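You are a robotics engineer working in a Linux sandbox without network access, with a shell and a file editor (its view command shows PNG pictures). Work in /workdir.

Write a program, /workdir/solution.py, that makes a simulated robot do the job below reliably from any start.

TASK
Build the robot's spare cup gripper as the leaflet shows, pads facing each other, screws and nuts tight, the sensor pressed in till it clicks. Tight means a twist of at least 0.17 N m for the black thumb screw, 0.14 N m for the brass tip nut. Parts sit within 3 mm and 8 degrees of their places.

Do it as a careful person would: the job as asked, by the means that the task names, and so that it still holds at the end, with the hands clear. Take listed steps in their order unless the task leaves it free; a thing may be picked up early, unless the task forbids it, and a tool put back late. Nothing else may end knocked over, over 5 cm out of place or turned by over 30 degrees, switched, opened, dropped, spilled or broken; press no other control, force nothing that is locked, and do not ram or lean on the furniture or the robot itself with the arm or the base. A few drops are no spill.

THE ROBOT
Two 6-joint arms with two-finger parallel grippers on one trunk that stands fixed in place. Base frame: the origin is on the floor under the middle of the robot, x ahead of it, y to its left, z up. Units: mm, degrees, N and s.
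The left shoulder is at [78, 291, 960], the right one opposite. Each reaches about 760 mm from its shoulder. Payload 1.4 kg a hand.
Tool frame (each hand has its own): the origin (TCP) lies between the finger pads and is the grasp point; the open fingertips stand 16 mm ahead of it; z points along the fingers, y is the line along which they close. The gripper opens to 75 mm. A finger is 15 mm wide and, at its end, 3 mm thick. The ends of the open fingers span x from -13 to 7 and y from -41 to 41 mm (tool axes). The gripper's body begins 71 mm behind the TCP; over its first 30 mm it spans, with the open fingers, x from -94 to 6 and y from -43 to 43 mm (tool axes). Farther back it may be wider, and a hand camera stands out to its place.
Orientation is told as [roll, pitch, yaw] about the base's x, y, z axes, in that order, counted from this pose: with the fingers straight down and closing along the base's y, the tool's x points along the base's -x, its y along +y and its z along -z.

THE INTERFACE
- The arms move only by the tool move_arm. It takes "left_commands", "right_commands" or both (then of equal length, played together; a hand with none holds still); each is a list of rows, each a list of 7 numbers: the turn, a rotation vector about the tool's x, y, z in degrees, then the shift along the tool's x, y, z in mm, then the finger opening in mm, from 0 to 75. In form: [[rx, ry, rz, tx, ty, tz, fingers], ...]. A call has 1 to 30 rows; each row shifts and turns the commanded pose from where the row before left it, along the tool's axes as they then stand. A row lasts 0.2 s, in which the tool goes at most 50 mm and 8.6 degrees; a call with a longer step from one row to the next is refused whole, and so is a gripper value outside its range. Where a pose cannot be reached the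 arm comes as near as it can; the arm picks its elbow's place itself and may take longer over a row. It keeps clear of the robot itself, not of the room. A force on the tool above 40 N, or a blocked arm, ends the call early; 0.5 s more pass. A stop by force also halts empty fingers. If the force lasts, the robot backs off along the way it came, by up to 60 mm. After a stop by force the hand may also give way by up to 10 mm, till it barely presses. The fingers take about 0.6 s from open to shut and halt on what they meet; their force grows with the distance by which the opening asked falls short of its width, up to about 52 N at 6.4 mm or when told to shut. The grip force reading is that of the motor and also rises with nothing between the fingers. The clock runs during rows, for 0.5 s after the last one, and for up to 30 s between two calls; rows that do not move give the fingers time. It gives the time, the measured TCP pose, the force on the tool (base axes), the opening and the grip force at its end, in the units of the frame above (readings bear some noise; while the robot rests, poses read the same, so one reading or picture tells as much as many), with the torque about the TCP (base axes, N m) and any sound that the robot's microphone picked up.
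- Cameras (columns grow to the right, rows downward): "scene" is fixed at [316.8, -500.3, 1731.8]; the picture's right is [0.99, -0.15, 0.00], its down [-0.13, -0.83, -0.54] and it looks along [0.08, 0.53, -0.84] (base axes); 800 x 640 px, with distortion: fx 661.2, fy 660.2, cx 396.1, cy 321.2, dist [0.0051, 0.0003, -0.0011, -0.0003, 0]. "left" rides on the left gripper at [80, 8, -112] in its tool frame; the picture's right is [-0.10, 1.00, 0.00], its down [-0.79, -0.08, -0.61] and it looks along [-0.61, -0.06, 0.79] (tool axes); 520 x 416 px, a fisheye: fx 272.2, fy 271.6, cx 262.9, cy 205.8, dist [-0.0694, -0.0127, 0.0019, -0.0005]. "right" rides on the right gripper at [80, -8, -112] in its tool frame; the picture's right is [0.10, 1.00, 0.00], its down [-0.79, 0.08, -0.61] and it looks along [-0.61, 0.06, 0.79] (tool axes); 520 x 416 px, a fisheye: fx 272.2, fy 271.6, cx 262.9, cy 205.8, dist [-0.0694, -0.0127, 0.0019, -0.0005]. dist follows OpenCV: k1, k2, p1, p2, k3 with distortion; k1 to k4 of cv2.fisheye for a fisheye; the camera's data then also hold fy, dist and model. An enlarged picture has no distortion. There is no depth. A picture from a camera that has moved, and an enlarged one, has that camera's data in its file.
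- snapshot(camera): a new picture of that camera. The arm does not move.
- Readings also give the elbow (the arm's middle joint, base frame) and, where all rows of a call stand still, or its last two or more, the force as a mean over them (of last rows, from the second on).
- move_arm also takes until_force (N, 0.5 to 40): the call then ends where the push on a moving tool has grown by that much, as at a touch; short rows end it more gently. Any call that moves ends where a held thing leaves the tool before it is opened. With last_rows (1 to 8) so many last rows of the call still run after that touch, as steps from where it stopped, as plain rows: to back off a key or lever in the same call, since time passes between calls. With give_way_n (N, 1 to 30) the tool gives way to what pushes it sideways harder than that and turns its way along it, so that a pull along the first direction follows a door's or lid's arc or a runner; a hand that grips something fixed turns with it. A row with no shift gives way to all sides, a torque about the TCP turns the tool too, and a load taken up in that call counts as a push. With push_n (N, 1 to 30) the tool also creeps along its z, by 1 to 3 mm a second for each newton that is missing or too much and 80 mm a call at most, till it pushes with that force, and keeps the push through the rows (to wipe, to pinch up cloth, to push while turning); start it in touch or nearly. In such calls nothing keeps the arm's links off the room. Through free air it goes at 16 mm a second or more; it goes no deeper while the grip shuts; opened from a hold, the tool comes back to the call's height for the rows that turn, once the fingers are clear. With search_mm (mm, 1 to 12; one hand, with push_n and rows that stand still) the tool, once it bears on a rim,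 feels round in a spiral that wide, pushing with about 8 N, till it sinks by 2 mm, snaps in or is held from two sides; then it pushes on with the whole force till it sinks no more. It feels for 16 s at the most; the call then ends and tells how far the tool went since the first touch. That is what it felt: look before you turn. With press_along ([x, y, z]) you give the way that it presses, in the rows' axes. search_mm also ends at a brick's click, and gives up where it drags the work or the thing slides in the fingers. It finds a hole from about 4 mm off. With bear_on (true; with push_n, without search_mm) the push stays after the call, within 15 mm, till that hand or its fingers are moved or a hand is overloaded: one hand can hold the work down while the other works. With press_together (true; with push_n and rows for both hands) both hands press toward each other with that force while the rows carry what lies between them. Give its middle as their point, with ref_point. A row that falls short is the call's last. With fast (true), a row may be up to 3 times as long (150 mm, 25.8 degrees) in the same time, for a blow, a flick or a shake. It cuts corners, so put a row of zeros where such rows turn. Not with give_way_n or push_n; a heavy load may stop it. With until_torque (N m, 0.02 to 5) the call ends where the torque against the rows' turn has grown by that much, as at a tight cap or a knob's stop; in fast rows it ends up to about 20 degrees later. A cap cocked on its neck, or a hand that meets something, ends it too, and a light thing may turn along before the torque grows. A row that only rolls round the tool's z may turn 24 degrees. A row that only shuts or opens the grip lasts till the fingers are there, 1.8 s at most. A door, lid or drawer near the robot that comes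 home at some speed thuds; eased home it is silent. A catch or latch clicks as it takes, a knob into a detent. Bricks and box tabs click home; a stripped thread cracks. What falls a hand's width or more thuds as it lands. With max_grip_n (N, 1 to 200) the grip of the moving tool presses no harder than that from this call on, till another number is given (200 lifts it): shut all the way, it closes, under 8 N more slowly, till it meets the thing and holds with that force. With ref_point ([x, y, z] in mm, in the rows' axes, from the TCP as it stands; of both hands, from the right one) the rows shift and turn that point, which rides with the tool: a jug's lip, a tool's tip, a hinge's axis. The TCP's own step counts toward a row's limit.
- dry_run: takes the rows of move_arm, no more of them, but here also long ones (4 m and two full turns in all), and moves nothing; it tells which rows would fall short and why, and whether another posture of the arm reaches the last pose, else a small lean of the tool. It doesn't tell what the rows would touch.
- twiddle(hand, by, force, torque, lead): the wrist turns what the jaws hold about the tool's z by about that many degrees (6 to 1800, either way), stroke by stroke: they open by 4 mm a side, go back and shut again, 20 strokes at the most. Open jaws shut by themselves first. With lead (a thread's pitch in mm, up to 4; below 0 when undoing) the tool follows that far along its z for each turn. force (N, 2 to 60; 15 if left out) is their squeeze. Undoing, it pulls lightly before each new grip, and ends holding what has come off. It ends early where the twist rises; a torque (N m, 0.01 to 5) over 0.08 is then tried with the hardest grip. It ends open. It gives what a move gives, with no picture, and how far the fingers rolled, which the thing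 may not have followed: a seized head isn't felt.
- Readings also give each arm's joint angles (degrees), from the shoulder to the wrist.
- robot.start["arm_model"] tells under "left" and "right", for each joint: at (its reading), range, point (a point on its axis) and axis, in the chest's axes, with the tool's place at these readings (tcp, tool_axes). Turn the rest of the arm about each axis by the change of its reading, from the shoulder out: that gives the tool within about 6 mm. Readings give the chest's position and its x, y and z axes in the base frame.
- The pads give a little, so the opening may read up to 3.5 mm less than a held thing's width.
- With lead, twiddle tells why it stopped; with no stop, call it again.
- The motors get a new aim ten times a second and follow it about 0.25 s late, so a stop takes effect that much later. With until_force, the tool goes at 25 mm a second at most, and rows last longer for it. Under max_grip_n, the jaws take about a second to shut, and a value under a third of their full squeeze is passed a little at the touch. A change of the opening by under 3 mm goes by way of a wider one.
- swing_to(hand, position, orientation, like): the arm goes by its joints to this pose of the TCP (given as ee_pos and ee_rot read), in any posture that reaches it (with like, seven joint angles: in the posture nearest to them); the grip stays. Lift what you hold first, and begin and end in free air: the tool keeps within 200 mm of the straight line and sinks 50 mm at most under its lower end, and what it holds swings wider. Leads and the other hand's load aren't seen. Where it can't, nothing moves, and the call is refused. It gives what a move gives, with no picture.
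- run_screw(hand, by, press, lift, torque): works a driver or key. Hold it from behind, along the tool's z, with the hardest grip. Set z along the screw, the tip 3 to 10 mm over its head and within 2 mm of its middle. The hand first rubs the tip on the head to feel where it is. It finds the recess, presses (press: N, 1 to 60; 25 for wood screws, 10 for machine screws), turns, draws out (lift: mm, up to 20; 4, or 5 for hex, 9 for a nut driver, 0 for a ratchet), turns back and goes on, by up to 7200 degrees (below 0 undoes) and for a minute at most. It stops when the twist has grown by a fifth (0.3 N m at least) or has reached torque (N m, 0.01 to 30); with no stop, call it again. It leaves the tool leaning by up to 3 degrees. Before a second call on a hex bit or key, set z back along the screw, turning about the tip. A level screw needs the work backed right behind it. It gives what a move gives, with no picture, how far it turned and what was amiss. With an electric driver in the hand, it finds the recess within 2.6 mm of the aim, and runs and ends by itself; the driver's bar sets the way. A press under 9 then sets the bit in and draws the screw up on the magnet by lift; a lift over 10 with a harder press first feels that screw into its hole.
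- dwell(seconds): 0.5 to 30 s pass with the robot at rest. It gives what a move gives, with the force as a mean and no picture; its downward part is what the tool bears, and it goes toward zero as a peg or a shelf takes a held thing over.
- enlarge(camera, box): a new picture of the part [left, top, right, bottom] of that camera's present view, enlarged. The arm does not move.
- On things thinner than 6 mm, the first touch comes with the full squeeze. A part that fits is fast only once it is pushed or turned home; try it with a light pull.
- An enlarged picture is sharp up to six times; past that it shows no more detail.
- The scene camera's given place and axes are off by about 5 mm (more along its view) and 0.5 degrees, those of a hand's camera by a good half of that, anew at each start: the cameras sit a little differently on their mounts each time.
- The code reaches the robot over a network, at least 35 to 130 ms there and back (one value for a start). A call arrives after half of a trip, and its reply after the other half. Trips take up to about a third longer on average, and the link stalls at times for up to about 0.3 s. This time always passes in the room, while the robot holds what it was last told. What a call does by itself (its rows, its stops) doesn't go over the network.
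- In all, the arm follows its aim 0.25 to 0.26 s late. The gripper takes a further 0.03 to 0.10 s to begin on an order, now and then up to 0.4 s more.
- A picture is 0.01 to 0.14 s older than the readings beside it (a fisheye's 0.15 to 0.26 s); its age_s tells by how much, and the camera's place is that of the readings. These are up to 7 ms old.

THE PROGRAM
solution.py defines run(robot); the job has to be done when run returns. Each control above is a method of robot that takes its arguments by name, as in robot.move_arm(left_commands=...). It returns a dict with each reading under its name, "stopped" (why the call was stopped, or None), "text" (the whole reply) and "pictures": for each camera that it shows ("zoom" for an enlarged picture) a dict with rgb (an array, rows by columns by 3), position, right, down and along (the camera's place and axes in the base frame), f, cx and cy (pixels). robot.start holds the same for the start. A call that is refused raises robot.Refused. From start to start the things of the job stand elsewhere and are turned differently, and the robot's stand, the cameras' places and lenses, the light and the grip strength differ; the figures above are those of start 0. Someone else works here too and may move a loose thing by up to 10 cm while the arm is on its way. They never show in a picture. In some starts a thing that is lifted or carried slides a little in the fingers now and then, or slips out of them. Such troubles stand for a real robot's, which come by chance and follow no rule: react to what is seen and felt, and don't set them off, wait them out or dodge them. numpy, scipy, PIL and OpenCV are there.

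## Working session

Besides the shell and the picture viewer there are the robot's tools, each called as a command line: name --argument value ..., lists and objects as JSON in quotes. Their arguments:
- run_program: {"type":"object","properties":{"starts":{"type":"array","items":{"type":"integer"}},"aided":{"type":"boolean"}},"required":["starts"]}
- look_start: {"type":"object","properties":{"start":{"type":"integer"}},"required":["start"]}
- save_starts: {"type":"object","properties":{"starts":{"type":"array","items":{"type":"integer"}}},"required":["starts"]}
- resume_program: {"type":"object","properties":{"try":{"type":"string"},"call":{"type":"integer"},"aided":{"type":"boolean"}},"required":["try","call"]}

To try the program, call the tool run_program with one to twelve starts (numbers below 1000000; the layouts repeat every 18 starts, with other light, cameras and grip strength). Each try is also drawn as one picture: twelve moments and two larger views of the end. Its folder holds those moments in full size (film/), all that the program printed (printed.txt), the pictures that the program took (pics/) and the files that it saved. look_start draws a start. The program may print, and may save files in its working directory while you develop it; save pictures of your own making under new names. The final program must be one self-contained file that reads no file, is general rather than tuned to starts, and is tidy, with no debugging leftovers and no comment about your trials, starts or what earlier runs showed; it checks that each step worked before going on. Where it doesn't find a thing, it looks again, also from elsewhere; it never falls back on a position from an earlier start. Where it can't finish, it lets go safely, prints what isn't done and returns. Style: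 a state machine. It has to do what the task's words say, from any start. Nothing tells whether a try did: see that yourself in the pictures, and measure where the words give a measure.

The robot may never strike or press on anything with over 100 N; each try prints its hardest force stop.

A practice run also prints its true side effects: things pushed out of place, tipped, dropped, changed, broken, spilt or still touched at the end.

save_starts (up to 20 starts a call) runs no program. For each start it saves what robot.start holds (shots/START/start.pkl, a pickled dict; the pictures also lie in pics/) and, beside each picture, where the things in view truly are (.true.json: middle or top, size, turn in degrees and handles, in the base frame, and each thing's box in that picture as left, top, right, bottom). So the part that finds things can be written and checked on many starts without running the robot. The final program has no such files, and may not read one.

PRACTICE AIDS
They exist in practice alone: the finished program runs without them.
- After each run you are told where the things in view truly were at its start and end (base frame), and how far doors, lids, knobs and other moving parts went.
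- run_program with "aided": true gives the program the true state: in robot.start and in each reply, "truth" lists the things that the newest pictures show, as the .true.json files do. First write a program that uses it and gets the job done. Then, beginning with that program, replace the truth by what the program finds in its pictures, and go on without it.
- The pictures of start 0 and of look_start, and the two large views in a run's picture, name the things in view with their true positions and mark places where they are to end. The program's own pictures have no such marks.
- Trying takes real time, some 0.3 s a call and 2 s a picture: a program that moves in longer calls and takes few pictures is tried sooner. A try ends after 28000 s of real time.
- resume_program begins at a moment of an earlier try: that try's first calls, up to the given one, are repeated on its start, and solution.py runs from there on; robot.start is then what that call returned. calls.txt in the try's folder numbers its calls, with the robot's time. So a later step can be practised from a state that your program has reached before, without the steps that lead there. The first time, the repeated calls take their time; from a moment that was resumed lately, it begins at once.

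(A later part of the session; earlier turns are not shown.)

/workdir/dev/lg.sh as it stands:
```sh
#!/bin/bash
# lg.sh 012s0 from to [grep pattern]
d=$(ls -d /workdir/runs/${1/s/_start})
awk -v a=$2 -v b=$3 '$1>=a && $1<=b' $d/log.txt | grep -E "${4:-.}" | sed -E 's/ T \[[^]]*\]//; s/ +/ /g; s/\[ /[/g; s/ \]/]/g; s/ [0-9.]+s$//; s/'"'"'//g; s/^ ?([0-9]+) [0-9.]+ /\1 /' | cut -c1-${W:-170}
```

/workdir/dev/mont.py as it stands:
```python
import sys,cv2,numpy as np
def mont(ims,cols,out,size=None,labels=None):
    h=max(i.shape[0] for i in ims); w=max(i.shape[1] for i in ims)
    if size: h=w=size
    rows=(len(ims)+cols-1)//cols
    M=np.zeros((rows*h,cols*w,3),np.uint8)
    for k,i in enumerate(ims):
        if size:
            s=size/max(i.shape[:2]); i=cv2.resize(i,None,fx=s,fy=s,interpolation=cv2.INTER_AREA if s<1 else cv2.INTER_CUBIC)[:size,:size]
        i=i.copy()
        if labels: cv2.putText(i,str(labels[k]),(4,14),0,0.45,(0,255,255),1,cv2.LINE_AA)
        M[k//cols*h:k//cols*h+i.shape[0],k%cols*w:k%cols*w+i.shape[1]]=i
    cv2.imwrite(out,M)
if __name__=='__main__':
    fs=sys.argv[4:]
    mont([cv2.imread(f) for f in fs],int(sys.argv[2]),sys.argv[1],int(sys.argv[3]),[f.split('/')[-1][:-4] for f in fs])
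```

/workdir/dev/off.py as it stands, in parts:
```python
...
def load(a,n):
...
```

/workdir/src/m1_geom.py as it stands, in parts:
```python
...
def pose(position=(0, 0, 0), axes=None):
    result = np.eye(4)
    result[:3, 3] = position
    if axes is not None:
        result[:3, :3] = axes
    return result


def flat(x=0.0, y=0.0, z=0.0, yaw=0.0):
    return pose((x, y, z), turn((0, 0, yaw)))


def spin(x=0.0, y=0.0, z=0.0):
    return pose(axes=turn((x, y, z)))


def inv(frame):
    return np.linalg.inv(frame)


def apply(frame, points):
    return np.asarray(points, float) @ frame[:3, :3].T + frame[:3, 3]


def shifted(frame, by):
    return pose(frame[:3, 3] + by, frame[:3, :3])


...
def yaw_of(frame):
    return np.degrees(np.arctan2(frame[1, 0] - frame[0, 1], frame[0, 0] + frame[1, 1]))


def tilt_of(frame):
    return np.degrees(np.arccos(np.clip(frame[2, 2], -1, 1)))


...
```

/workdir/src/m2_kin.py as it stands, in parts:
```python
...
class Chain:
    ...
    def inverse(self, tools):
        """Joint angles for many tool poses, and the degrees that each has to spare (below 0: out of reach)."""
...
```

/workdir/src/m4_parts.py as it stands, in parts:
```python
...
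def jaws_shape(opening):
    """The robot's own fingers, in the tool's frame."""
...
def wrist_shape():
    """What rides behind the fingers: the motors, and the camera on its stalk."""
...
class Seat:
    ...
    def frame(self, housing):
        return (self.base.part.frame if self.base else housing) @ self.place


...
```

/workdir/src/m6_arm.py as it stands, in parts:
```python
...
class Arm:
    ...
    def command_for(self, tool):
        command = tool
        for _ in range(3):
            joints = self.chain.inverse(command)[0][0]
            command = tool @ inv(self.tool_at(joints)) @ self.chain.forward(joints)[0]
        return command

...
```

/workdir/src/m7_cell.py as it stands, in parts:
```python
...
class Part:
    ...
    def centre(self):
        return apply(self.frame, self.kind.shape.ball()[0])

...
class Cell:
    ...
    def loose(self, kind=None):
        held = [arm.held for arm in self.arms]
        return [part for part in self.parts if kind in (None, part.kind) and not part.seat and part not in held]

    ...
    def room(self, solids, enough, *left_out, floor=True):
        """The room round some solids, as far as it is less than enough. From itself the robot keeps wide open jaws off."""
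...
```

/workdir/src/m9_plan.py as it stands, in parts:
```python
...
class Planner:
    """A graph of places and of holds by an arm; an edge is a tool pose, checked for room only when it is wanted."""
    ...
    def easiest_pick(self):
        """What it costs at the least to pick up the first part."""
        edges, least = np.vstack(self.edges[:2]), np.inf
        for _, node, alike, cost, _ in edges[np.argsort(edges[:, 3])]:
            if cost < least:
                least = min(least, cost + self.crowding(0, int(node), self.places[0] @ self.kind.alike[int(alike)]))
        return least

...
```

View /workdir/runs/038_start160/film/11_753s.png

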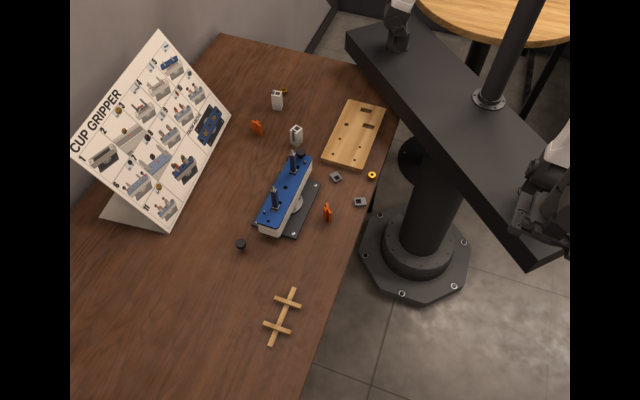

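```bash
cd /workdir/dev && cat > e0.py <<'E'
from off import *
from mb_job import *
for n in (89,499):
    job,nm,R=load('038s160',n); c=job.cell
    if n==499: job,nm,R=load('038s160',434); c=job.cell
    print(nm,c.housing[:3,3],yaw_of(c.housing))
    p=[p for p in c.loose(SCREW) if p.centre()[0]>690][0]; print(p.frame[:3,3],p.outlook,apply(inv(c.housing),p.frame[:3,3]))
    P=Planner(c,[p],job.steps[4]); print('easiest',P.easiest_pick())
    E=np.vstack(P.edges[:2]); E=E[np.argsort(E[:,3])]; print(len(E))
    out=[]
    for _,node,al,cost,_ in E:
        node=int(node); h=P.holds[node//2]; arm=c.arms[node%2]; t=P.places[0]@SCREW.alike[int(al)]@h.tool
        q,sp=arm.chain.inverse(t); q2,sp2=arm.chain.inverse(arm.command_for(t))
        out.append((c.room([(jaws_shape(36),t)],10,p,floor=False),c.room([(wrist_shape(),t)],20,p),arm.side,round(cost,1),h.fits,round(180-tilt_of(t)),q[0].round(),sp.round(),q2[0].round(),sp2.round()))
    for o in sorted(out,key=lambda o:-min(o[0],o[1]-5))[:10]: print(*o)
E
python e0.py; cat ../src/m2_kin.py | sed -n 1,75p
```

```text
pick [558.75  17.46 810.  ] 44.54330993372384
[706.56  90.83 739.32] inf [156.82 -51.4  -70.68]
easiest inf
37
0.5690765380859375 6.435734272003174 left 4.9 True 50 [ 21.  75.  42.  15. 105.  13.] [10.] [ 22.  72.  47.  13. 106.  14.] [13.]
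1.103089690208435 5.4729390144348145 left 5.0 True 50 [ 21.  75.  41.  15. 105.  13.] [9.] [ 22.  73.  46.  13. 106.  14.] [12.]
0.14029420912265778 4.510143280029297 left 5.0 True 50 [ 21.  76.  40.  15. 105.  13.] [8.] [ 22.  73.  45.  13. 106.  14.] [11.]
-2.549372434616089 2.396787643432617 left 3.3 True 55 [ 22.  71.  53.   2. 107.  12.] [18.] [ 22.  70.  56.   1. 108.  13.] [21.]
-3.0634360313415527 4.3740386962890625 left 3.5 True 55 [ 22.  71.  55.   2. 107.  12.] [19.] [ 22.  69.  58.   0. 108.  13.] [22.]
-3.2064781188964844 19.570556640625 left 3.7 True 50 [18. 73. 47. 10. 92.  2.] [13.] [19. 71. 51.  8. 93.  2.] [16.]
-3.3893985748291016 2.8740386962890625 left 3.4 True 55 [ 22.  71.  54.   2. 107.  12.] [19.] [ 22.  69.  57.   1. 108.  13.] [22.]
-4.2820539474487305 13.428035736083984 left 3.2 True 55 [15. 70. 56. -0. 77. -9.] [21.] [16. 68. 60. -3. 78. -9.] [25.]
-4.364659309387207 14.286325454711914 left 3.4 True 55 [15. 70. 57. -0. 77. -9.] [21.] [16. 67. 61. -3. 78. -9.] [26.]
-4.3779449462890625 5.090644836425781 left 4.9 True 55 [ 12.  75.  45.  10.  63. -21.] [12.] [ 13.  72.  51.   6.  64. -20.] [16.]
tighten [558.75  17.46 810.  ] 44.54330993372384
[706.56  90.83 739.32] inf [156.82 -51.4  -70.68]
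easiest inf
37
-1.107107162475586 12.361418724060059 left 4.9 True 55 [ 12.  75.  45.  10.  63. -21.] [12.] [ 13.  71.  53.   5.  64. -20.] [18.]
-1.7309494018554688 11.500800132751465 left 4.9 True 55 [ 12.  75.  44.  10.  63. -21.] [11.] [ 13.  71.  52.   5.  64. -20.] [17.]
-1.7389297485351562 10.640181541442871 left 4.9 True 55 [ 12.  76.  43.  11.  63. -21.] [10.] [ 13.  72.  51.   6.  64. -20.] [16.]
-3.231072187423706 10.0681734085083 left 3.7 True 50 [18. 73. 47. 10. 92.  2.] [13.] [19. 70. 53.  7. 93.  2.] [18.]
-4.692490577697754 20 left 4.4 True 50 [ 16.  74.  44.  13.  78. -10.] [11.] [ 16.  70.  51.   8.  79. -10.] [16.]
-4.706478118896484 9.501364707946777 left 3.7 True 50 [18. 73. 47. 10. 92.  2.] [13.] [19. 69. 53.  6. 93.  2.] [18.]
-4.8267822265625 20 left 4.4 True 50 [ 15.  73.  45.  12.  78. -10.] [11.] [ 16.  70.  52.   8.  79. -10.] [17.]
-5.089232444763184 20 left 4.4 True 50 [ 16.  75.  43.  13.  78. -10.] [10.] [16. 71. 50.  9. 79. -9.] [16.]
-5.8658952713012695 9.808700561523438 left 3.8 True 50 [18. 72. 48. 10. 92.  2.] [14.] [19. 69. 54.  6. 93.  2.] [19.]
-6.025856018066406 20 left 3.4 True 55 [15. 70. 57. -0. 77. -9.] [21.] [16. 67. 62. -4. 78. -9.] [27.]
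from m1_geom import *


# ----------------------------------------------------------------------------
# Kinematics of one arm
# ----------------------------------------------------------------------------

class Chain:
    """Forward and inverse kinematics, from the arm model that the robot reports."""

    MOVING = [0, 1, 3, 4, 5, 6]
    SQUARE = np.array([0.0, 0, 90, 90, 90, 0])

    def __init__(self, model, chest):
        self.limits = np.array(model["range"])[self.MOVING]
        self.zero = np.array(model["at"])[self.MOVING]
        self.points = np.array(model["point"])[self.MOVING] + chest
        self.axes = unit(np.array(model["axis"])[self.MOVING])
        self.tool = pose(np.add(model["tcp"], chest),
                         Rotation.from_matrix(np.transpose(model["tool_axes"])).as_matrix())
        self.tool, self.points, self.axes = self.forward(self.SQUARE)
        self.zero = self.SQUARE
        self.base = np.r_[self.points[0, :2], self.points[1, 2]]
        self.signs = np.sign([self.axes[0, 2], self.axes[4, 0], self.axes[5, 2]])
        wrist = np.r_[self.points[5, :2], self.points[4, 2]]
        forearm = self.points[3] - self.points[2]
        self.wrist_in_tool = apply(inv(self.tool), wrist)
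        self.shoulder_out = self.points[1, 0] - self.points[0, 0]
        self.upper_length = norm(self.points[2] - self.points[1])
        self.fore_length = norm(forearm)
        self.fore_rise = np.arctan2(forearm[2], forearm[0])
        self.wrist_length = self.points[3, 2] - wrist[2]

    def forward(self, joints):
        """The tool's pose, and a point on and the direction of each joint's axis."""
        carried, points, axes = np.eye(4), [], []
        for point, axis, angle in zip(self.points, self.axes, joints - self.zero):
            points.append(apply(carried, point))
            axes.append(carried[:3, :3] @ axis)
            rotation = turn(axis * angle)
            carried = carried @ pose(point - rotation @ point, rotation)
        return carried @ self.tool, np.array(points), np.array(axes)

    def inverse(self, tools):
        """Joint angles for many tool poses, and the degrees that each has to spare (below 0: out of reach)."""
        tools = np.asarray(tools).reshape(-1, 4, 4)
        wrist = tools[:, :3, :3] @ self.wrist_in_tool + tools[:, :3, 3] - self.base
        heading = np.arctan2(wrist[:, 1], wrist[:, 0])
        out = np.stack([np.cos(heading), np.sin(heading), 0 * heading], 1)
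        side = np.stack([-out[:, 1], out[:, 0], 0 * heading], 1)
        along = tools[:, :3, 2]
        lean = np.arctan2((along * out).sum(1), -along[:, 2])
        swing = np.arcsin(np.clip((along * side).sum(1), -1, 1))
        cross_axis = out * np.cos(lean)[:, None] + UP * np.sin(lean)[:, None]
        roll = np.arctan2(-(cross_axis * tools[:, :3, 1]).sum(1), -(cross_axis * tools[:, :3, 0]).sum(1))
        far = norm(wrist[:, :2]) - self.shoulder_out - self.wrist_length * np.sin(lean)
        high = wrist[:, 2] + self.wrist_length * np.cos(lean)
        upper, fore = self.upper_length, self.fore_length
        cosine = (far ** 2 + high ** 2 - upper ** 2 - fore ** 2) / (2 * upper * fore)
        bend = np.arccos(np.clip(cosine, -1, 1))
        shoulder = np.arctan2(far, high) - np.arctan2(fore * np.sin(bend), upper + fore * np.cos(bend))
        elbow = bend + self.fore_rise
        joints = np.degrees(np.stack([heading * self.signs[0], shoulder, elbow, np.pi - lean - shoulder - elbow,
                                      np.pi / 2 + swing * self.signs[1], roll * self.signs[2]], 1))
        spare = np.minimum(joints - self.limits[:, 0], self.limits[:, 1] - joints).min(1)
        stretch = (upper + fore - np.hypot(far, high)) * 0.6
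        return joints, np.minimum(np.minimum(spare, stretch), (norm(wrist[:, :2]) - 110) * 0.5)


class Calibration:
    """Learns where the hand camera truly is at given joint readings, from sightings of the housing.

    Unknowns: a small misplacement before and after each joint, and each joint's offset, sag and gain.
    """
```

```bash
cd /workdir/dev && cat > e0.py <<'E'
from off import *
from mb_job import *
for n in (89,434):
    job,nm,R=load('038s160',n); c=job.cell
    p=[p for p in c.loose(SCREW) if p.centre()[0]>690][0]
    arm=c.arms[0]; out=[]; print(arm.chain.limits)
    for yaw in np.arange(0,360,2.5):
      for pitch in np.arange(-75,-39,2.5):
        for depth in (3,1.5,0):
            h=flat(0,0,30.5,yaw)@spin(y=pitch)@pose(axes=FINGERS_DOWN)@flat(2.5*np.sin(np.radians(2*pitch)),0,depth-16)
            t=p.frame@h; q,sp=arm.chain.inverse(t)
            if sp[0]<0: continue
            out.append((round(c.room([(jaws_shape(36),t)],10,p,floor=False),1),round(c.room([(wrist_shape(),t)],20,p),1),yaw,pitch,depth,q[0].round(),sp.round(),arm.chain.inverse(shifted(t,UP*60))[1].round(),arm.chain.inverse(arm.command_for(t))[1].round()))
    for lim in (0,3,7,10):
        print(lim)
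        for o in sorted([o for o in out if o[6]>lim],key=lambda o:-min(o[0],o[1]-5))[:3]: print(*o)
E
python e0.py
```

```text
[[-148.  173.]
 [ -88.  118.]
 [   2.  175.]
 [ -88.   88.]
 [   2.  178.]
 [-118.  118.]]
0
2.4 12.2 355.0 -45.0 0 [ 20.  83.  22.  30. 100.  10.] [1.] [-3.] [4.]
1.8 6.9 0.0 -47.5 0 [ 21.  79.  33.  23. 105.  14.] [4.] [1.] [7.]
1.8 16.8 352.5 -45.0 1.5 [19. 83. 23. 30. 98.  8.] [1.] [-3.] [4.]
3
1.8 6.9 0.0 -47.5 0 [ 21.  79.  33.  23. 105.  14.] [4.] [1.] [7.]
2.1 6.1 0.0 -47.5 1.5 [ 21.  79.  32.  23. 105.  14.] [4.] [0.] [7.]
0.8 8.1 357.5 -47.5 3 [ 20.  79.  33.  22. 102.  12.] [4.] [1.] [7.]
7
0.6 6.4 0.0 -50.0 0 [ 21.  75.  42.  15. 105.  13.] [10.] [7.] [13.]
1.1 5.5 0.0 -50.0 1.5 [ 21.  75.  41.  15. 105.  13.] [9.] [6.] [12.]
0.1 4.5 0.0 -50.0 3 [ 21.  76.  40.  15. 105.  13.] [8.] [5.] [11.]
10
-0.8 9.0 357.5 -50.0 0 [ 21.  74.  44.  13. 103.  11.] [11.] [8.] [14.]
-0.9 5.8 0.0 -52.5 0 [ 21.  72.  49.   8. 106.  13.] [15.] [12.] [18.]
-1.4 4.7 0.0 -52.5 1.5 [ 21.  73.  48.   8. 106.  13.] [14.] [12.] [17.]
[[-148.  173.]
 [ -88.  118.]
 [   2.  175.]
 [ -88.   88.]
 [   2.  178.]
 [-118.  118.]]
0
8.5 11.9 305.0 -55.0 0 [ 11.  85.  22.  27.  54. -30.] [1.] [-2.] [7.]
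6.2 11.9 307.5 -55.0 0 [ 11.  81.  32.  21.  56. -28.] [4.] [2.] [10.]
5.7 11.1 307.5 -55.0 1.5 [ 11.  82.  30.  21.  56. -28.] [3.] [1.] [10.]
3
6.2 11.9 307.5 -55.0 0 [ 11.  81.  32.  21.  56. -28.] [4.] [2.] [10.]
4.1 11.9 310.0 -55.0 0 [ 11.  78.  37.  16.  59. -25.] [7.] [4.] [13.]
3.6 11.1 310.0 -55.0 1.5 [ 11.  79.  36.  17.  59. -25.] [6.] [4.] [12.]
7
1.3 10.6 312.5 -55.0 3 [ 12.  77.  40.  14.  61. -23.] [8.] [6.] [14.]
1.3 11.5 312.5 -55.0 1.5 [ 12.  77.  41.  13.  61. -23.] [9.] [6.] [15.]
1.3 12.4 312.5 -55.0 0 [ 12.  76.  42.  13.  61. -23.] [9.] [7.] [15.]
10
1.3 5.6 312.5 -57.5 0 [ 11.  74.  47.   7.  60. -22.] [13.] [12.] [20.]
4.3 5.5 310.0 -57.5 0 [ 11.  76.  44.  10.  57. -24.] [11.] [9.] [17.]
1.3 4.8 312.5 -57.5 1.5 [ 11.  75.  47.   7.  60. -22.] [13.] [11.] [19.]
```

```bash
cd /workdir && W=150 dev/lg.sh 038s147 712 900 "DIP|HEIGHT|SEATED|centre |SETBACK|PLAN|centre_rack" | grep -v "fit " | head -70
```

```text
712 SEATED sensor 0.65 [-0.11 -1.04 -0.47 0.02 -0.25 0.13] 166
712 PLAN finger right cost 2.9 lean [25, 25] seat
738 DIP 0 59 [0.18 -0.72 60.87 -0.5 -0.22 -0.13] [2.6 1.7 0.6]
741 DIP 0 56 [-0.01 0.07 56.91 0.04 -0.15 0.07] [0.1 -0.3 0.8]
744 DIP 0 -1.0 [0.98 0.22 -0.25 0.11 -0.08 -0.06] [1.2 1.6 7.1]
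744 centre 6.150100149844103
745 r 5 centre_rack<push_home [516.3 -7.1 862.7] F [2.1 1. 6.] op 23.4 50.0 
747 centre 6.5870029293733605
748 r 5 centre_rack<push_home [516. -7.4 863.2] F [2.4 1.4 5.6] op 23.4 50.0 
750 centre 6.942438605684923
751 r 5 centre_rack<push_home [516. -8.5 863.5] F [3.7 2.4 4.8] op 23.4 50.4 
753 centre 6.760043199465929
754 r 5 centre_rack<push_home [516.1 -9.5 863.6] F [3.4 3.3 4.1] op 23.4 49.8 
756 centre 6.402473382773011
757 r 5 centre_rack<push_home [515.9 -9.9 863.9] F [3.3 2.3 2.9] op 23.4 50.2 
759 centre 6.260471835490034
760 r 5 centre_rack<push_home [515.5 -10.1 864.] F [4.6 3. 1.6] op 23.4 50.2 
762 centre 5.3055572869743735
763 r 5 centre_rack<push_home [515.5 -10.8 864.2] F [5.7 5. 1.1] op 23.4 50.0 
765 centre 5.052387076757463
766 r 5 centre_rack<push_home [514.8 -10.8 864.6] F [5. 5.4 0.9] op 23.4 50.5 
769 r 3 relax<centre_rack [514.6 -10.6 867.1] F [-3.1 -2.8 -1.1] op 23.4 49.8 
773 SEATED finger 0.75 [4.86 -0.12 -0.01 -0.42 0.18 0.51] 303
773 PLAN finger left cost 9.4 lean [40, 40] relay
792 PLAN finger left cost 3.7 lean [40, 40] seat
819 DIP 0 59 [-0.06 0.02 60.09 -0.02 0.24 -0.05] [0.9 -0.7 0.4]
822 DIP 0 56 [0.38 0.17 57.15 -0.05 0.18 -0.07] [2.7 -0.6 0.3]
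825 DIP 0 -1.0 [0.34 0.7 -0.23 -0.32 -0.62 -0.27] [-1.7 0.9 0.8]
830 SEATED finger 0.77 [0.72 1.2 -0.58 0.33 -0.01 -0.24] 317
830 PLAN pad right cost 2.2 lean [30, 30] seat
854 DIP 0 42 [1.64 -0.66 45.29 -0.14 -0.43 0.13] [-2.7 -1.3 0.7]
865 DIP 1 42 [1.09 -0.13 41.7 0.01 -0.08 -0.31] [-1.8 -1.9 0.4]
868 DIP 1 -1.0 [0.69 0.44 -0.91 -0.56 0.18 -0.79] [2. 0.7 5.9]
868 centre 7.4801187825765885
869 r 5 centre_rack<push_home [529.6 7.7 879.9] F [-1.6 -0.7 1.4] op 30.8 50.2 
871 centre 7.603430888707689
872 r 5 centre_rack<push_home [529.9 6.3 879.8] F [1.8 1. 4.6] op 30.8 50.0 
874 centre 7.535383669009887
875 r 5 centre_rack<push_home [529.6 5.7 880.] F [2.8 0.9 4.5] op 30.8 50.3 
877 centre 7.44810130316167
878 r 5 centre_rack<push_home [529.2 5.2 880.4] F [3.3 2.5 4.] op 30.8 50.3 
880 centre 7.430840511175368
881 r 5 centre_rack<push_home [529.1 4.9 880.8] F [3.1 2.4 2.7] op 30.8 49.9 
883 centre 7.339030406093243
884 r 5 centre_rack<push_home [528.9 4.1 880.7] F [3.9 2.8 3.7] op 30.8 50.0 
886 centre 7.1831523312901115
887 r 5 centre_rack<push_home [526.4 2.4 881.1] F [3.5 2.8 2.2] op 30.8 49.7 
889 centre 4.598327709803749
890 r 5 centre_rack<push_home [525.1 1. 880.9] F [4.1 3. 2.9] op 30.8 50.0 
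893 r 3 relax<centre_rack [526.6 2.4 880.9] F [1.6 1.4 1.6] op 30.8 49.8 
897 SEATED pad 0.63 [4.72 0.17 -0.76 -0.64 1.98 1.63] 153
897 PLAN pad right cost 5.2 lean [46, 45] seat
```

```bash
cd /workdir && W=170 dev/lg.sh 038s147 1103 1626 "DIP|HEIGHT|SEATED|centre |SETBACK|PLAN|STROKES|NOTE|force on" | grep -v "fit " | head -90
```

```text
1103 SEATED tip plate 0.74 [-0.79 1.19 -0.6 0.44 0.54 -0.7] 177
1103 PLAN tip nut right cost 1.6 lean [30, 30] seat
1128 DIP 0 6 [-0.52 0.32 7.9 -0.17 -0.54 -0.1] [-1.9 -0.7 0.6]
1131 DIP 0 6.3 [0.02 -0.35 7.42 0.17 0.25 -0.04] [-4. -1.6 -1.4]
1137 SEATED tip nut 0.48 [3.52 -0.19 6. -0.74 -0.14 0.31] 189
1137 STROKES right 44.68866767090216 120.0
1140 HEIGHT 6.0 [-0.29 -0.62 6.36 -1.27 0.82 0.08] 0.46
1160 HEIGHT 4.4 [-0.75 -0.6 4.29 -1.18 0.85 0.08] 0.51
1177 HEIGHT 2.3 [-0.55 -0.77 2.35 -1.3 0.74 0.] 0.52
1194 HEIGHT 0.3 [0.25 -0.84 0.56 -1.47 0.99 -0.05] 0.51
1200 HEIGHT 0.3 [0.19 -0.69 0.15 0.15 -0.67 0.03] 0.45
1208 HEIGHT 0.1 [0.05 -0.81 0.26 0.05 1.8 -0.05] 0.49
1213 HEIGHT 0.2 [0.23 -1. 0.22 0.04 1.6 -0.04] 0.48
1218 HEIGHT 0.3 [0.2 -1.02 0.2 -0.21 1.69 -0.03] 0.48
1223 HEIGHT 0.3 [-0.23 -0.55 0.29 -0.63 0.97 -0.01] 0.44
1228 HEIGHT 0.4 [0.18 -0.56 0.26 -0.94 0.3 0.08] 0.44
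1228 PLAN tip nut right cost 6.4 lean [50, 50] seat
1254 DIP 0 6 [-0.64 0.21 8.66 -0.16 0.16 0.04] [0.5 0.4 0.1]
1257 DIP 0 5.3 [1.66 0.27 8.62 0.2 -0.44 0.14] [-2.5 -2. 2.]
1265 DIP 1 6 [1.03 -0.47 8.73 0.05 -0.11 0.05] [2.8 2.3 0.]
1268 DIP 1 5.3 [2.55 -0.64 8.87 0.36 -1.07 -0.08] [0.2 0.3 0.4]
1279 DIP 2 6 [1.73 0.35 8.85 0.1 -0.35 -0.29] [-2.6 -2.4 -0.9]
1282 DIP 2 5.3 [1.45 -0.49 8.88 0.34 -0.27 -0.21] [-0.1 0.1 -0.6]
1292 DIP 3 6 [0.69 0.13 8.98 0.2 -0.26 0.19] [1.4 0.9 2.3]
1302 DIP 4 6 [1.69 -0.72 8.89 0.25 -1.05 -0.05] [1. 1. 2.1]
1305 DIP 4 5.3 [1.62 -1.07 8.73 0.08 -0.14 0.39] [-4. -1.9 -0.1]
1316 DIP 5 6 [-0.18 0.5 8.83 -0.29 -0.27 0.09] [-1.1 -1.5 0.8]
1319 DIP 5 5.3 [2.84 0.85 8.78 0.21 -1.17 -0.14] [0.7 0.3 2.9]
1327 DIP 6 6 [2.16 0.41 8.73 0.18 -0.09 -0.] [0.9 -0.3 0.7]
1330 DIP 6 5.3 [4.49 0.42 7.53 0.14 -0.76 0.16] [1.3 1.6 0.2]
1341 DIP 7 6 [-0.1 -1.63 8.71 0.32 -0.95 0.08] [1. 0.6 0.7]
1344 DIP 7 5.3 [1.29 -1.27 8.55 0.18 -0.56 0.01] [1. 0.6 1.8]
1361 DIP 8 6 [-0.21 0.42 8.7 0.13 0.05 -0.08] [-2.5 -1.3 1.6]
1364 DIP 8 5.3 [0.7 0.32 8.76 0.21 -0.26 -0.07] [-0.3 0.5 1.3]
1373 DIP 9 6 [1.39 -0.39 8.64 -0.01 -0.78 0.05] [0.2 0.6 1.]
1376 DIP 9 5.3 [3.81 -0.37 8.24 -0.06 0.06 0.29] [-2.4 -1.7 0.]
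1379 DIP 9 6.3 [4.61 0.22 7.49 0.18 -0.27 0.45] [4.9 2.2 -0.2]
1383 DIP 9 5.3 [5.22 -0.31 7.42 -0.34 -0.35 0.03] [-2.7 -2.7 -0.6]
1387 DIP 9 4.3 [6.63 -0.02 5.69 -0.64 -0.32 -0.25] [3.2 2.8 -0.2]
1389 SETBACK the tip nut does not go in
1399 PLAN tip nut right cost 7.2 lean [-1, 0] relay
1424 PLAN tip nut left cost 4.1 lean [40, 40] seat
1451 DIP 0 6 [5.68 -2.68 11.08 -0.25 -1.37 -0.07] [-5.2 2.4 1.3]
1459 DIP 1 6 [-1.24 -0.11 9.38 -0.86 -1.23 -0.] [-1.4 -0.1 2.2]
1470 DIP 2 6 [-1.55 0.41 9.22 -0.74 -1.55 -0.07] [-3.9 1.6 3.5]
1484 DIP 3 6 [3.73 0.39 11.1 -1.14 -2.56 -0.01] [0.6 -0.2 4.4]
1493 DIP 4 6 [-2.16 0.41 6.38 0.63 1.82 -0.41] [-0.1 0.7 3.1]
1496 DIP 4 6.3 [-2.4 0.5 6.4 0.75 2.07 -0.23] [2.6 -1.3 3.5]
1502 SEATED tip nut 0.47 [7.44 0.92 5.23 1.46 0.32 0.11] 110
1502 STROKES left 55.087046140188065 100.0
1505 HEIGHT 5.4 [-0.05 -0.07 5.92 0.22 -0.41 0.02] 0.44
1527 HEIGHT 4.1 [-0.23 0.55 3.77 0.28 -0.43 0.06] 0.48
1546 HEIGHT 1.7 [-0.08 0.64 2.41 0.12 -1.31 -0.12] 0.48
1563 HEIGHT 0.2 [0.06 0.94 0.48 -0.49 -0.62 0.03] 0.46
1571 HEIGHT 0.3 [0.1 0.8 -0.05 -0.8 0.71 -0.05] 0.42
1574 l 3 settle<stroke_on [571.7 57.9 908.7] F [-9.5 3.7 10.] op 31.1 0.1 stops so far: 1, the hardest at 42 N | stopped in row 3 (left hand): the force on the tool passe
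1575 SETBACK the jaws lost the tip nut
1577 STROKES left 55.642535545509446 100.0
1580 HEIGHT 0.2 [0.71 1.43 0.45 -0.53 -0.17 0.04] 0.47
1589 HEIGHT 1.2 [0.29 0.17 0.04 0.43 0.48 -0.] 0.36
1596 HEIGHT 0.0 [0.28 0.33 -0.06 -0.43 -0.41 0.02] 0.43
1603 HEIGHT 0.0 [0.85 0.44 -0.42 0.75 0.49 -0.03] 0.47
1603 STROKES left 55.02640620544574 120.0
1606 HEIGHT -0.1 [0.16 -0.69 0.42 -0.27 1.24 -0.02] 0.43
1606 NOTE rack astray -1.8
1610 l 2 set_jaws<centre [499.3 -39.4 915.2] F [-2. 4. -0.5] op 22.0 12.5 {max_grip_n: 12} stops so far: 1, the hardest at 42 N
1610 centre -1.7559137922692996
1611 l 4 centre_rack<centre [499.5 -38.9 914.9] F [1.7 -2.4 1.] op 22.0 12.9 stops so far: 1, the hardest at 42 N
1613 HEIGHT 0.2 [-0.04 -0.31 0.21 0.05 -0.39 -0.06] 0.35
1613 centre -2.1894831822217773
1614 l 5 centre_rack<centre [501.9 -38.3 914.6] F [0.6 -2.5 0.3] op 22.0 12.9 stops so far: 1, the hardest at 42 N
1616 HEIGHT 0.4 [0.05 -0.28 0.14 0.01 -0.21 0.02] 0.32
1616 centre -0.43221888653802565
1621 HEIGHT 0.1 [0.1 -0.75 0.52 -0.23 1.61 -0.08] 0.44
1621 NOTE rack astray -0.1
1621 STROKES left 55.33366142518652 100.0
1625 HEIGHT -0.3 [0.51 0.6 0.13 -0.02 -0.72 0.02] 0.5
1625 NOTE rack astray 0.3
```

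```bash
cd /workdir && W=190 dev/lg.sh 038s147 1240 1258 | head -60; W=190 dev/lg.sh 038s147 1436 1451 "fit (jaw|tip nut)"; cd dev; python sf.py 038s147 3 600 1252:1254 1439:1440
```

```text
1240 r 3 settle<travel [582.3 59.4 942.3] F [-3.1 -2.4 -0.7] op 21.3 50.0 
1241 r 3 settle<travel [582.2 62.6 942.9] F [-2. -2. 0.] op 21.3 50.3 
1243 fit housing sight_work<sight_seat [(r, 1242)] score 0.82 n 146 d [-0.04 0.3 1.04 -0.13 -0.08 -0.09]
1243 fit jaw rack search_along<sight_tower [(r, 1242), (s, 1243)] score 0.57 n 364 d [0.2 -0.19 -0.15 -0.04 0.11 -0.26]
1243 fit jaw rack search_along<sight_tower [(r, 1242), (s, 1243)] score 0.57 n 364 d [0.62 -0.62 -0.14 -0.84 -0.68 -0.26]
1243 fit finger sight_tower<sight_seat [(r, 1242), (s, 1243)] score 0.80 n 166 d [0.02 0.1 0.35 0.31 -0.36 0.19]
1243 fit tip plate sight_tower<sight_seat [(r, 1242), (s, 1243)] score 0.63 n 179 d [0.12 -0.1 -0.18 0.09 0. -0.82]
1243 fit tip nut sight_held<sight [(r, 1242), (s, 1243)] score 0.41 n 79 d [-1.23 -0.95 0.34 -1.41 2.07 0.15]
1243 fit tip nut sight_held<sight [(r, 1242), (s, 1243)] score 0.46 n 72 d [-2.2 0.09 0.23 1.78 -1.95 -0.36]
1243 grasp change [0.47 -0.16 -1. 0.03 2.5 -0.23]
1244 r 5 settle<bring [582. 64.9 933.] F [3.7 2.9 -1.] op 21.3 49.5 
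1245 r 3 settle<bring [583.6 64. 932.6] F [3.5 3.2 0.7] op 21.3 50.1 
1246 r 3 settle<bring [583. 64. 933.5] F [1.1 0.2 -1.7] op 21.3 50.0 
1248 fit housing sight_work<sight_seat [(r, 1247)] score 0.85 n 148 d [0.22 -0.12 -0.06 0.12 0.14 0.12]
1248 fit jaw rack search_along<sight_tower [(r, 1247), (s, 1248)] score 0.66 n 318 d [0.2 0.01 -0.13 0.05 0.06 -0.24]
1248 fit jaw rack search_along<sight_tower [(r, 1247), (s, 1248)] score 0.66 n 318 d [0.63 -0.42 -0.14 -0.76 -0.73 -0.24]
1248 fit finger sight_tower<sight_seat [(r, 1247), (s, 1248)] score 0.79 n 163 d [-0.01 -0.08 -0.03 -0.04 0.02 -0.1]
1248 fit tip plate sight_tower<sight_seat [(r, 1247), (s, 1248)] score 0.61 n 158 d [0.05 -0. 0.07 -0.09 -0.13 0.45]
1248 fit tip nut sight_held<sight [(r, 1247), (s, 1248)] score 0.42 n 75 d [-0.19 -0.15 -0.01 -0.41 0.24 0.13]
1248 fit tip nut sight_held<sight [(r, 1247), (s, 1248)] score 0.50 n 69 d [-2.7 -0.14 0.1 -0.07 1.29 -0.32]
1248 grasp change [0.12 0.02 -0.11 0.05 0.41 -0.27]
1248 align [-1.09 -0.62 11.94] [-0.65 0.2 -0.1]
1249 r 3 settle<bring [583.1 62.9 931.6] F [3. 2.4 -0.9] op 21.3 50.4 
1250 r 3 settle<bring [583.7 63.2 932.] F [4.2 2.2 -0.8] op 21.3 49.6 
1251 r 3 settle<bring [584.8 63.1 933.1] F [-0.3 -0.7 -0.9] op 21.3 49.9 
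1252 r 8 sink<enter [583.7 63.7 928.] F [0.5 0.4 0.1] op 21.3 50.5 {until_force: 16} 
1254 fit housing sight_work<sight_seat [(r, 1253)] score 0.84 n 156 d [-0.28 -0.28 -0.88 0.07 0.19 0.]
1254 fit jaw rack search_along<sight_tower [(r, 1253), (s, 1254)] score 0.69 n 304 d [0.12 -0.06 -0.09 -0.01 -0. -0.22]
1254 fit jaw rack search_along<sight_tower [(r, 1253), (s, 1254)] score 0.69 n 304 d [0.79 -0.24 -0.09 -0.8 -0.8 -0.22]
1254 fit finger sight_tower<sight_seat [(r, 1253), (s, 1254)] score 0.80 n 149 d [-0.01 -0.02 -0.04 -0.36 -0.06 -0.01]
1254 fit tip plate sight_tower<sight_seat [(r, 1253), (s, 1254)] score 0.62 n 141 d [-0.03 0.04 0.05 0.1 0.05 -0.25]
1254 fit tip nut sight_held<sight [(r, 1253), (s, 1254)] score 0.41 n 76 d [-0.27 -0.12 0.05 -0.3 0.31 0.05]
1254 fit tip nut sight_held<sight [(r, 1253), (s, 1254)] score 0.44 n 73 d [-1.59 0.64 0.03 -0.17 1.23 -0.27]
1254 grasp change [0.1 0.05 -0.19 0.03 0.42 -0.11]
1254 DIP 0 6 [-0.64 0.21 8.66 -0.16 0.16 0.04] [0.5 0.4 0.1]
1255 r 5 sink<enter [586.4 64.3 928.] F [-2.5 -2. 2.] op 21.3 50.2 {until_force: 16} 
1257 fit housing sight_work<sight_seat [(r, 1256)] score 0.78 n 120 d [0.26 -0.01 -0.04 -0.04 -0.04 -0.05]
1257 fit jaw rack search_along<sight_tower [(r, 1256), (s, 1257)] score 0.65 n 299 d [-0.09 -0.41 -0.09 -0.33 0.22 -0.11]
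1257 fit jaw rack search_along<sight_tower [(r, 1256), (s, 1257)] score 0.65 n 299 d [0.58 -0.59 -0.09 -1.14 -0.57 -0.1]
1257 fit finger sight_tower<sight_seat [(r, 1256), (s, 1257)] score 0.78 n 148 d [-0.02 0.03 0.04 0.05 0.01 -0.09]
1257 fit tip plate sight_tower<sight_seat [(r, 1256), (s, 1257)] score 0.58 n 132 d [0.01 -0.05 0. -0.02 0.02 0.08]
1257 fit tip nut sight_held<sight [(r, 1256), (s, 1257)] score 0.41 n 75 d [0.25 0.1 -0.03 -0.26 0.25 0.05]
1257 fit tip nut sight_held<sight [(r, 1256), (s, 1257)] score 0.41 n 79 d [0.24 -0.04 -0.06 -0.78 0.74 0.18]
1257 grasp change [-0.16 -0.01 0.29 0.02 0.35 -0.11]
1257 DIP 0 5.3 [1.66 0.27 8.62 0.2 -0.44 0.14] [-2.5 -2. 2.]
1258 r 4 rise<lift [586.3 64.3 932.4] F [-1. 0.5 -1.4] op 21.3 50.3 
1441 fit jaw rack search_along<sight_tower [(l, 1440), (s, 1441)] score 0.63 n 404 d [0.34 -0.26 -0.23 -0.02 -0.3 -0.24]
1441 fit jaw rack search_along<sight_tower [(l, 1440), (s, 1441)] score 0.63 n 404 d [-0.08 0.16 -0.23 0.77 0.49 -0.25]
1441 fit tip nut sight_held<sight [(l, 1440), (s, 1441)] score 0.59 n 57 d [-0.12 0.11 0.72 1.02 2.91 -0.18]
1446 fit jaw rack search_along<sight_tower [(l, 1445), (s, 1446)] score 0.62 n 317 d [-0.41 -0.16 -0.29 0.09 0.65 -0.23]
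1446 fit jaw rack search_along<sight_tower [(l, 1445), (s, 1446)] score 0.62 n 316 d [0.04 -0.56 -0.31 -0.69 -0.16 -0.19]
1446 fit tip nut sight_held<sight [(l, 1445), (s, 1446)] score 0.54 n 57 d [-0.02 0.02 -0.01 0.16 0.24 -0.06]
1451 fit jaw rack search_along<sight_tower [(l, 1450), (s, 1451)] score 0.62 n 336 d [-0.1 -0.83 -0.19 -0.61 0.15 -0.18]
1451 fit jaw rack search_along<sight_tower [(l, 1450), (s, 1451)] score 0.62 n 338 d [-0.53 -0.41 -0.19 0.18 0.95 -0.2]
1451 fit tip nut sight_held<sight [(l, 1450), (s, 1451)] score 0.52 n 57 d [0.03 0.02 -0.01 0.14 0.11 -0.07]
```

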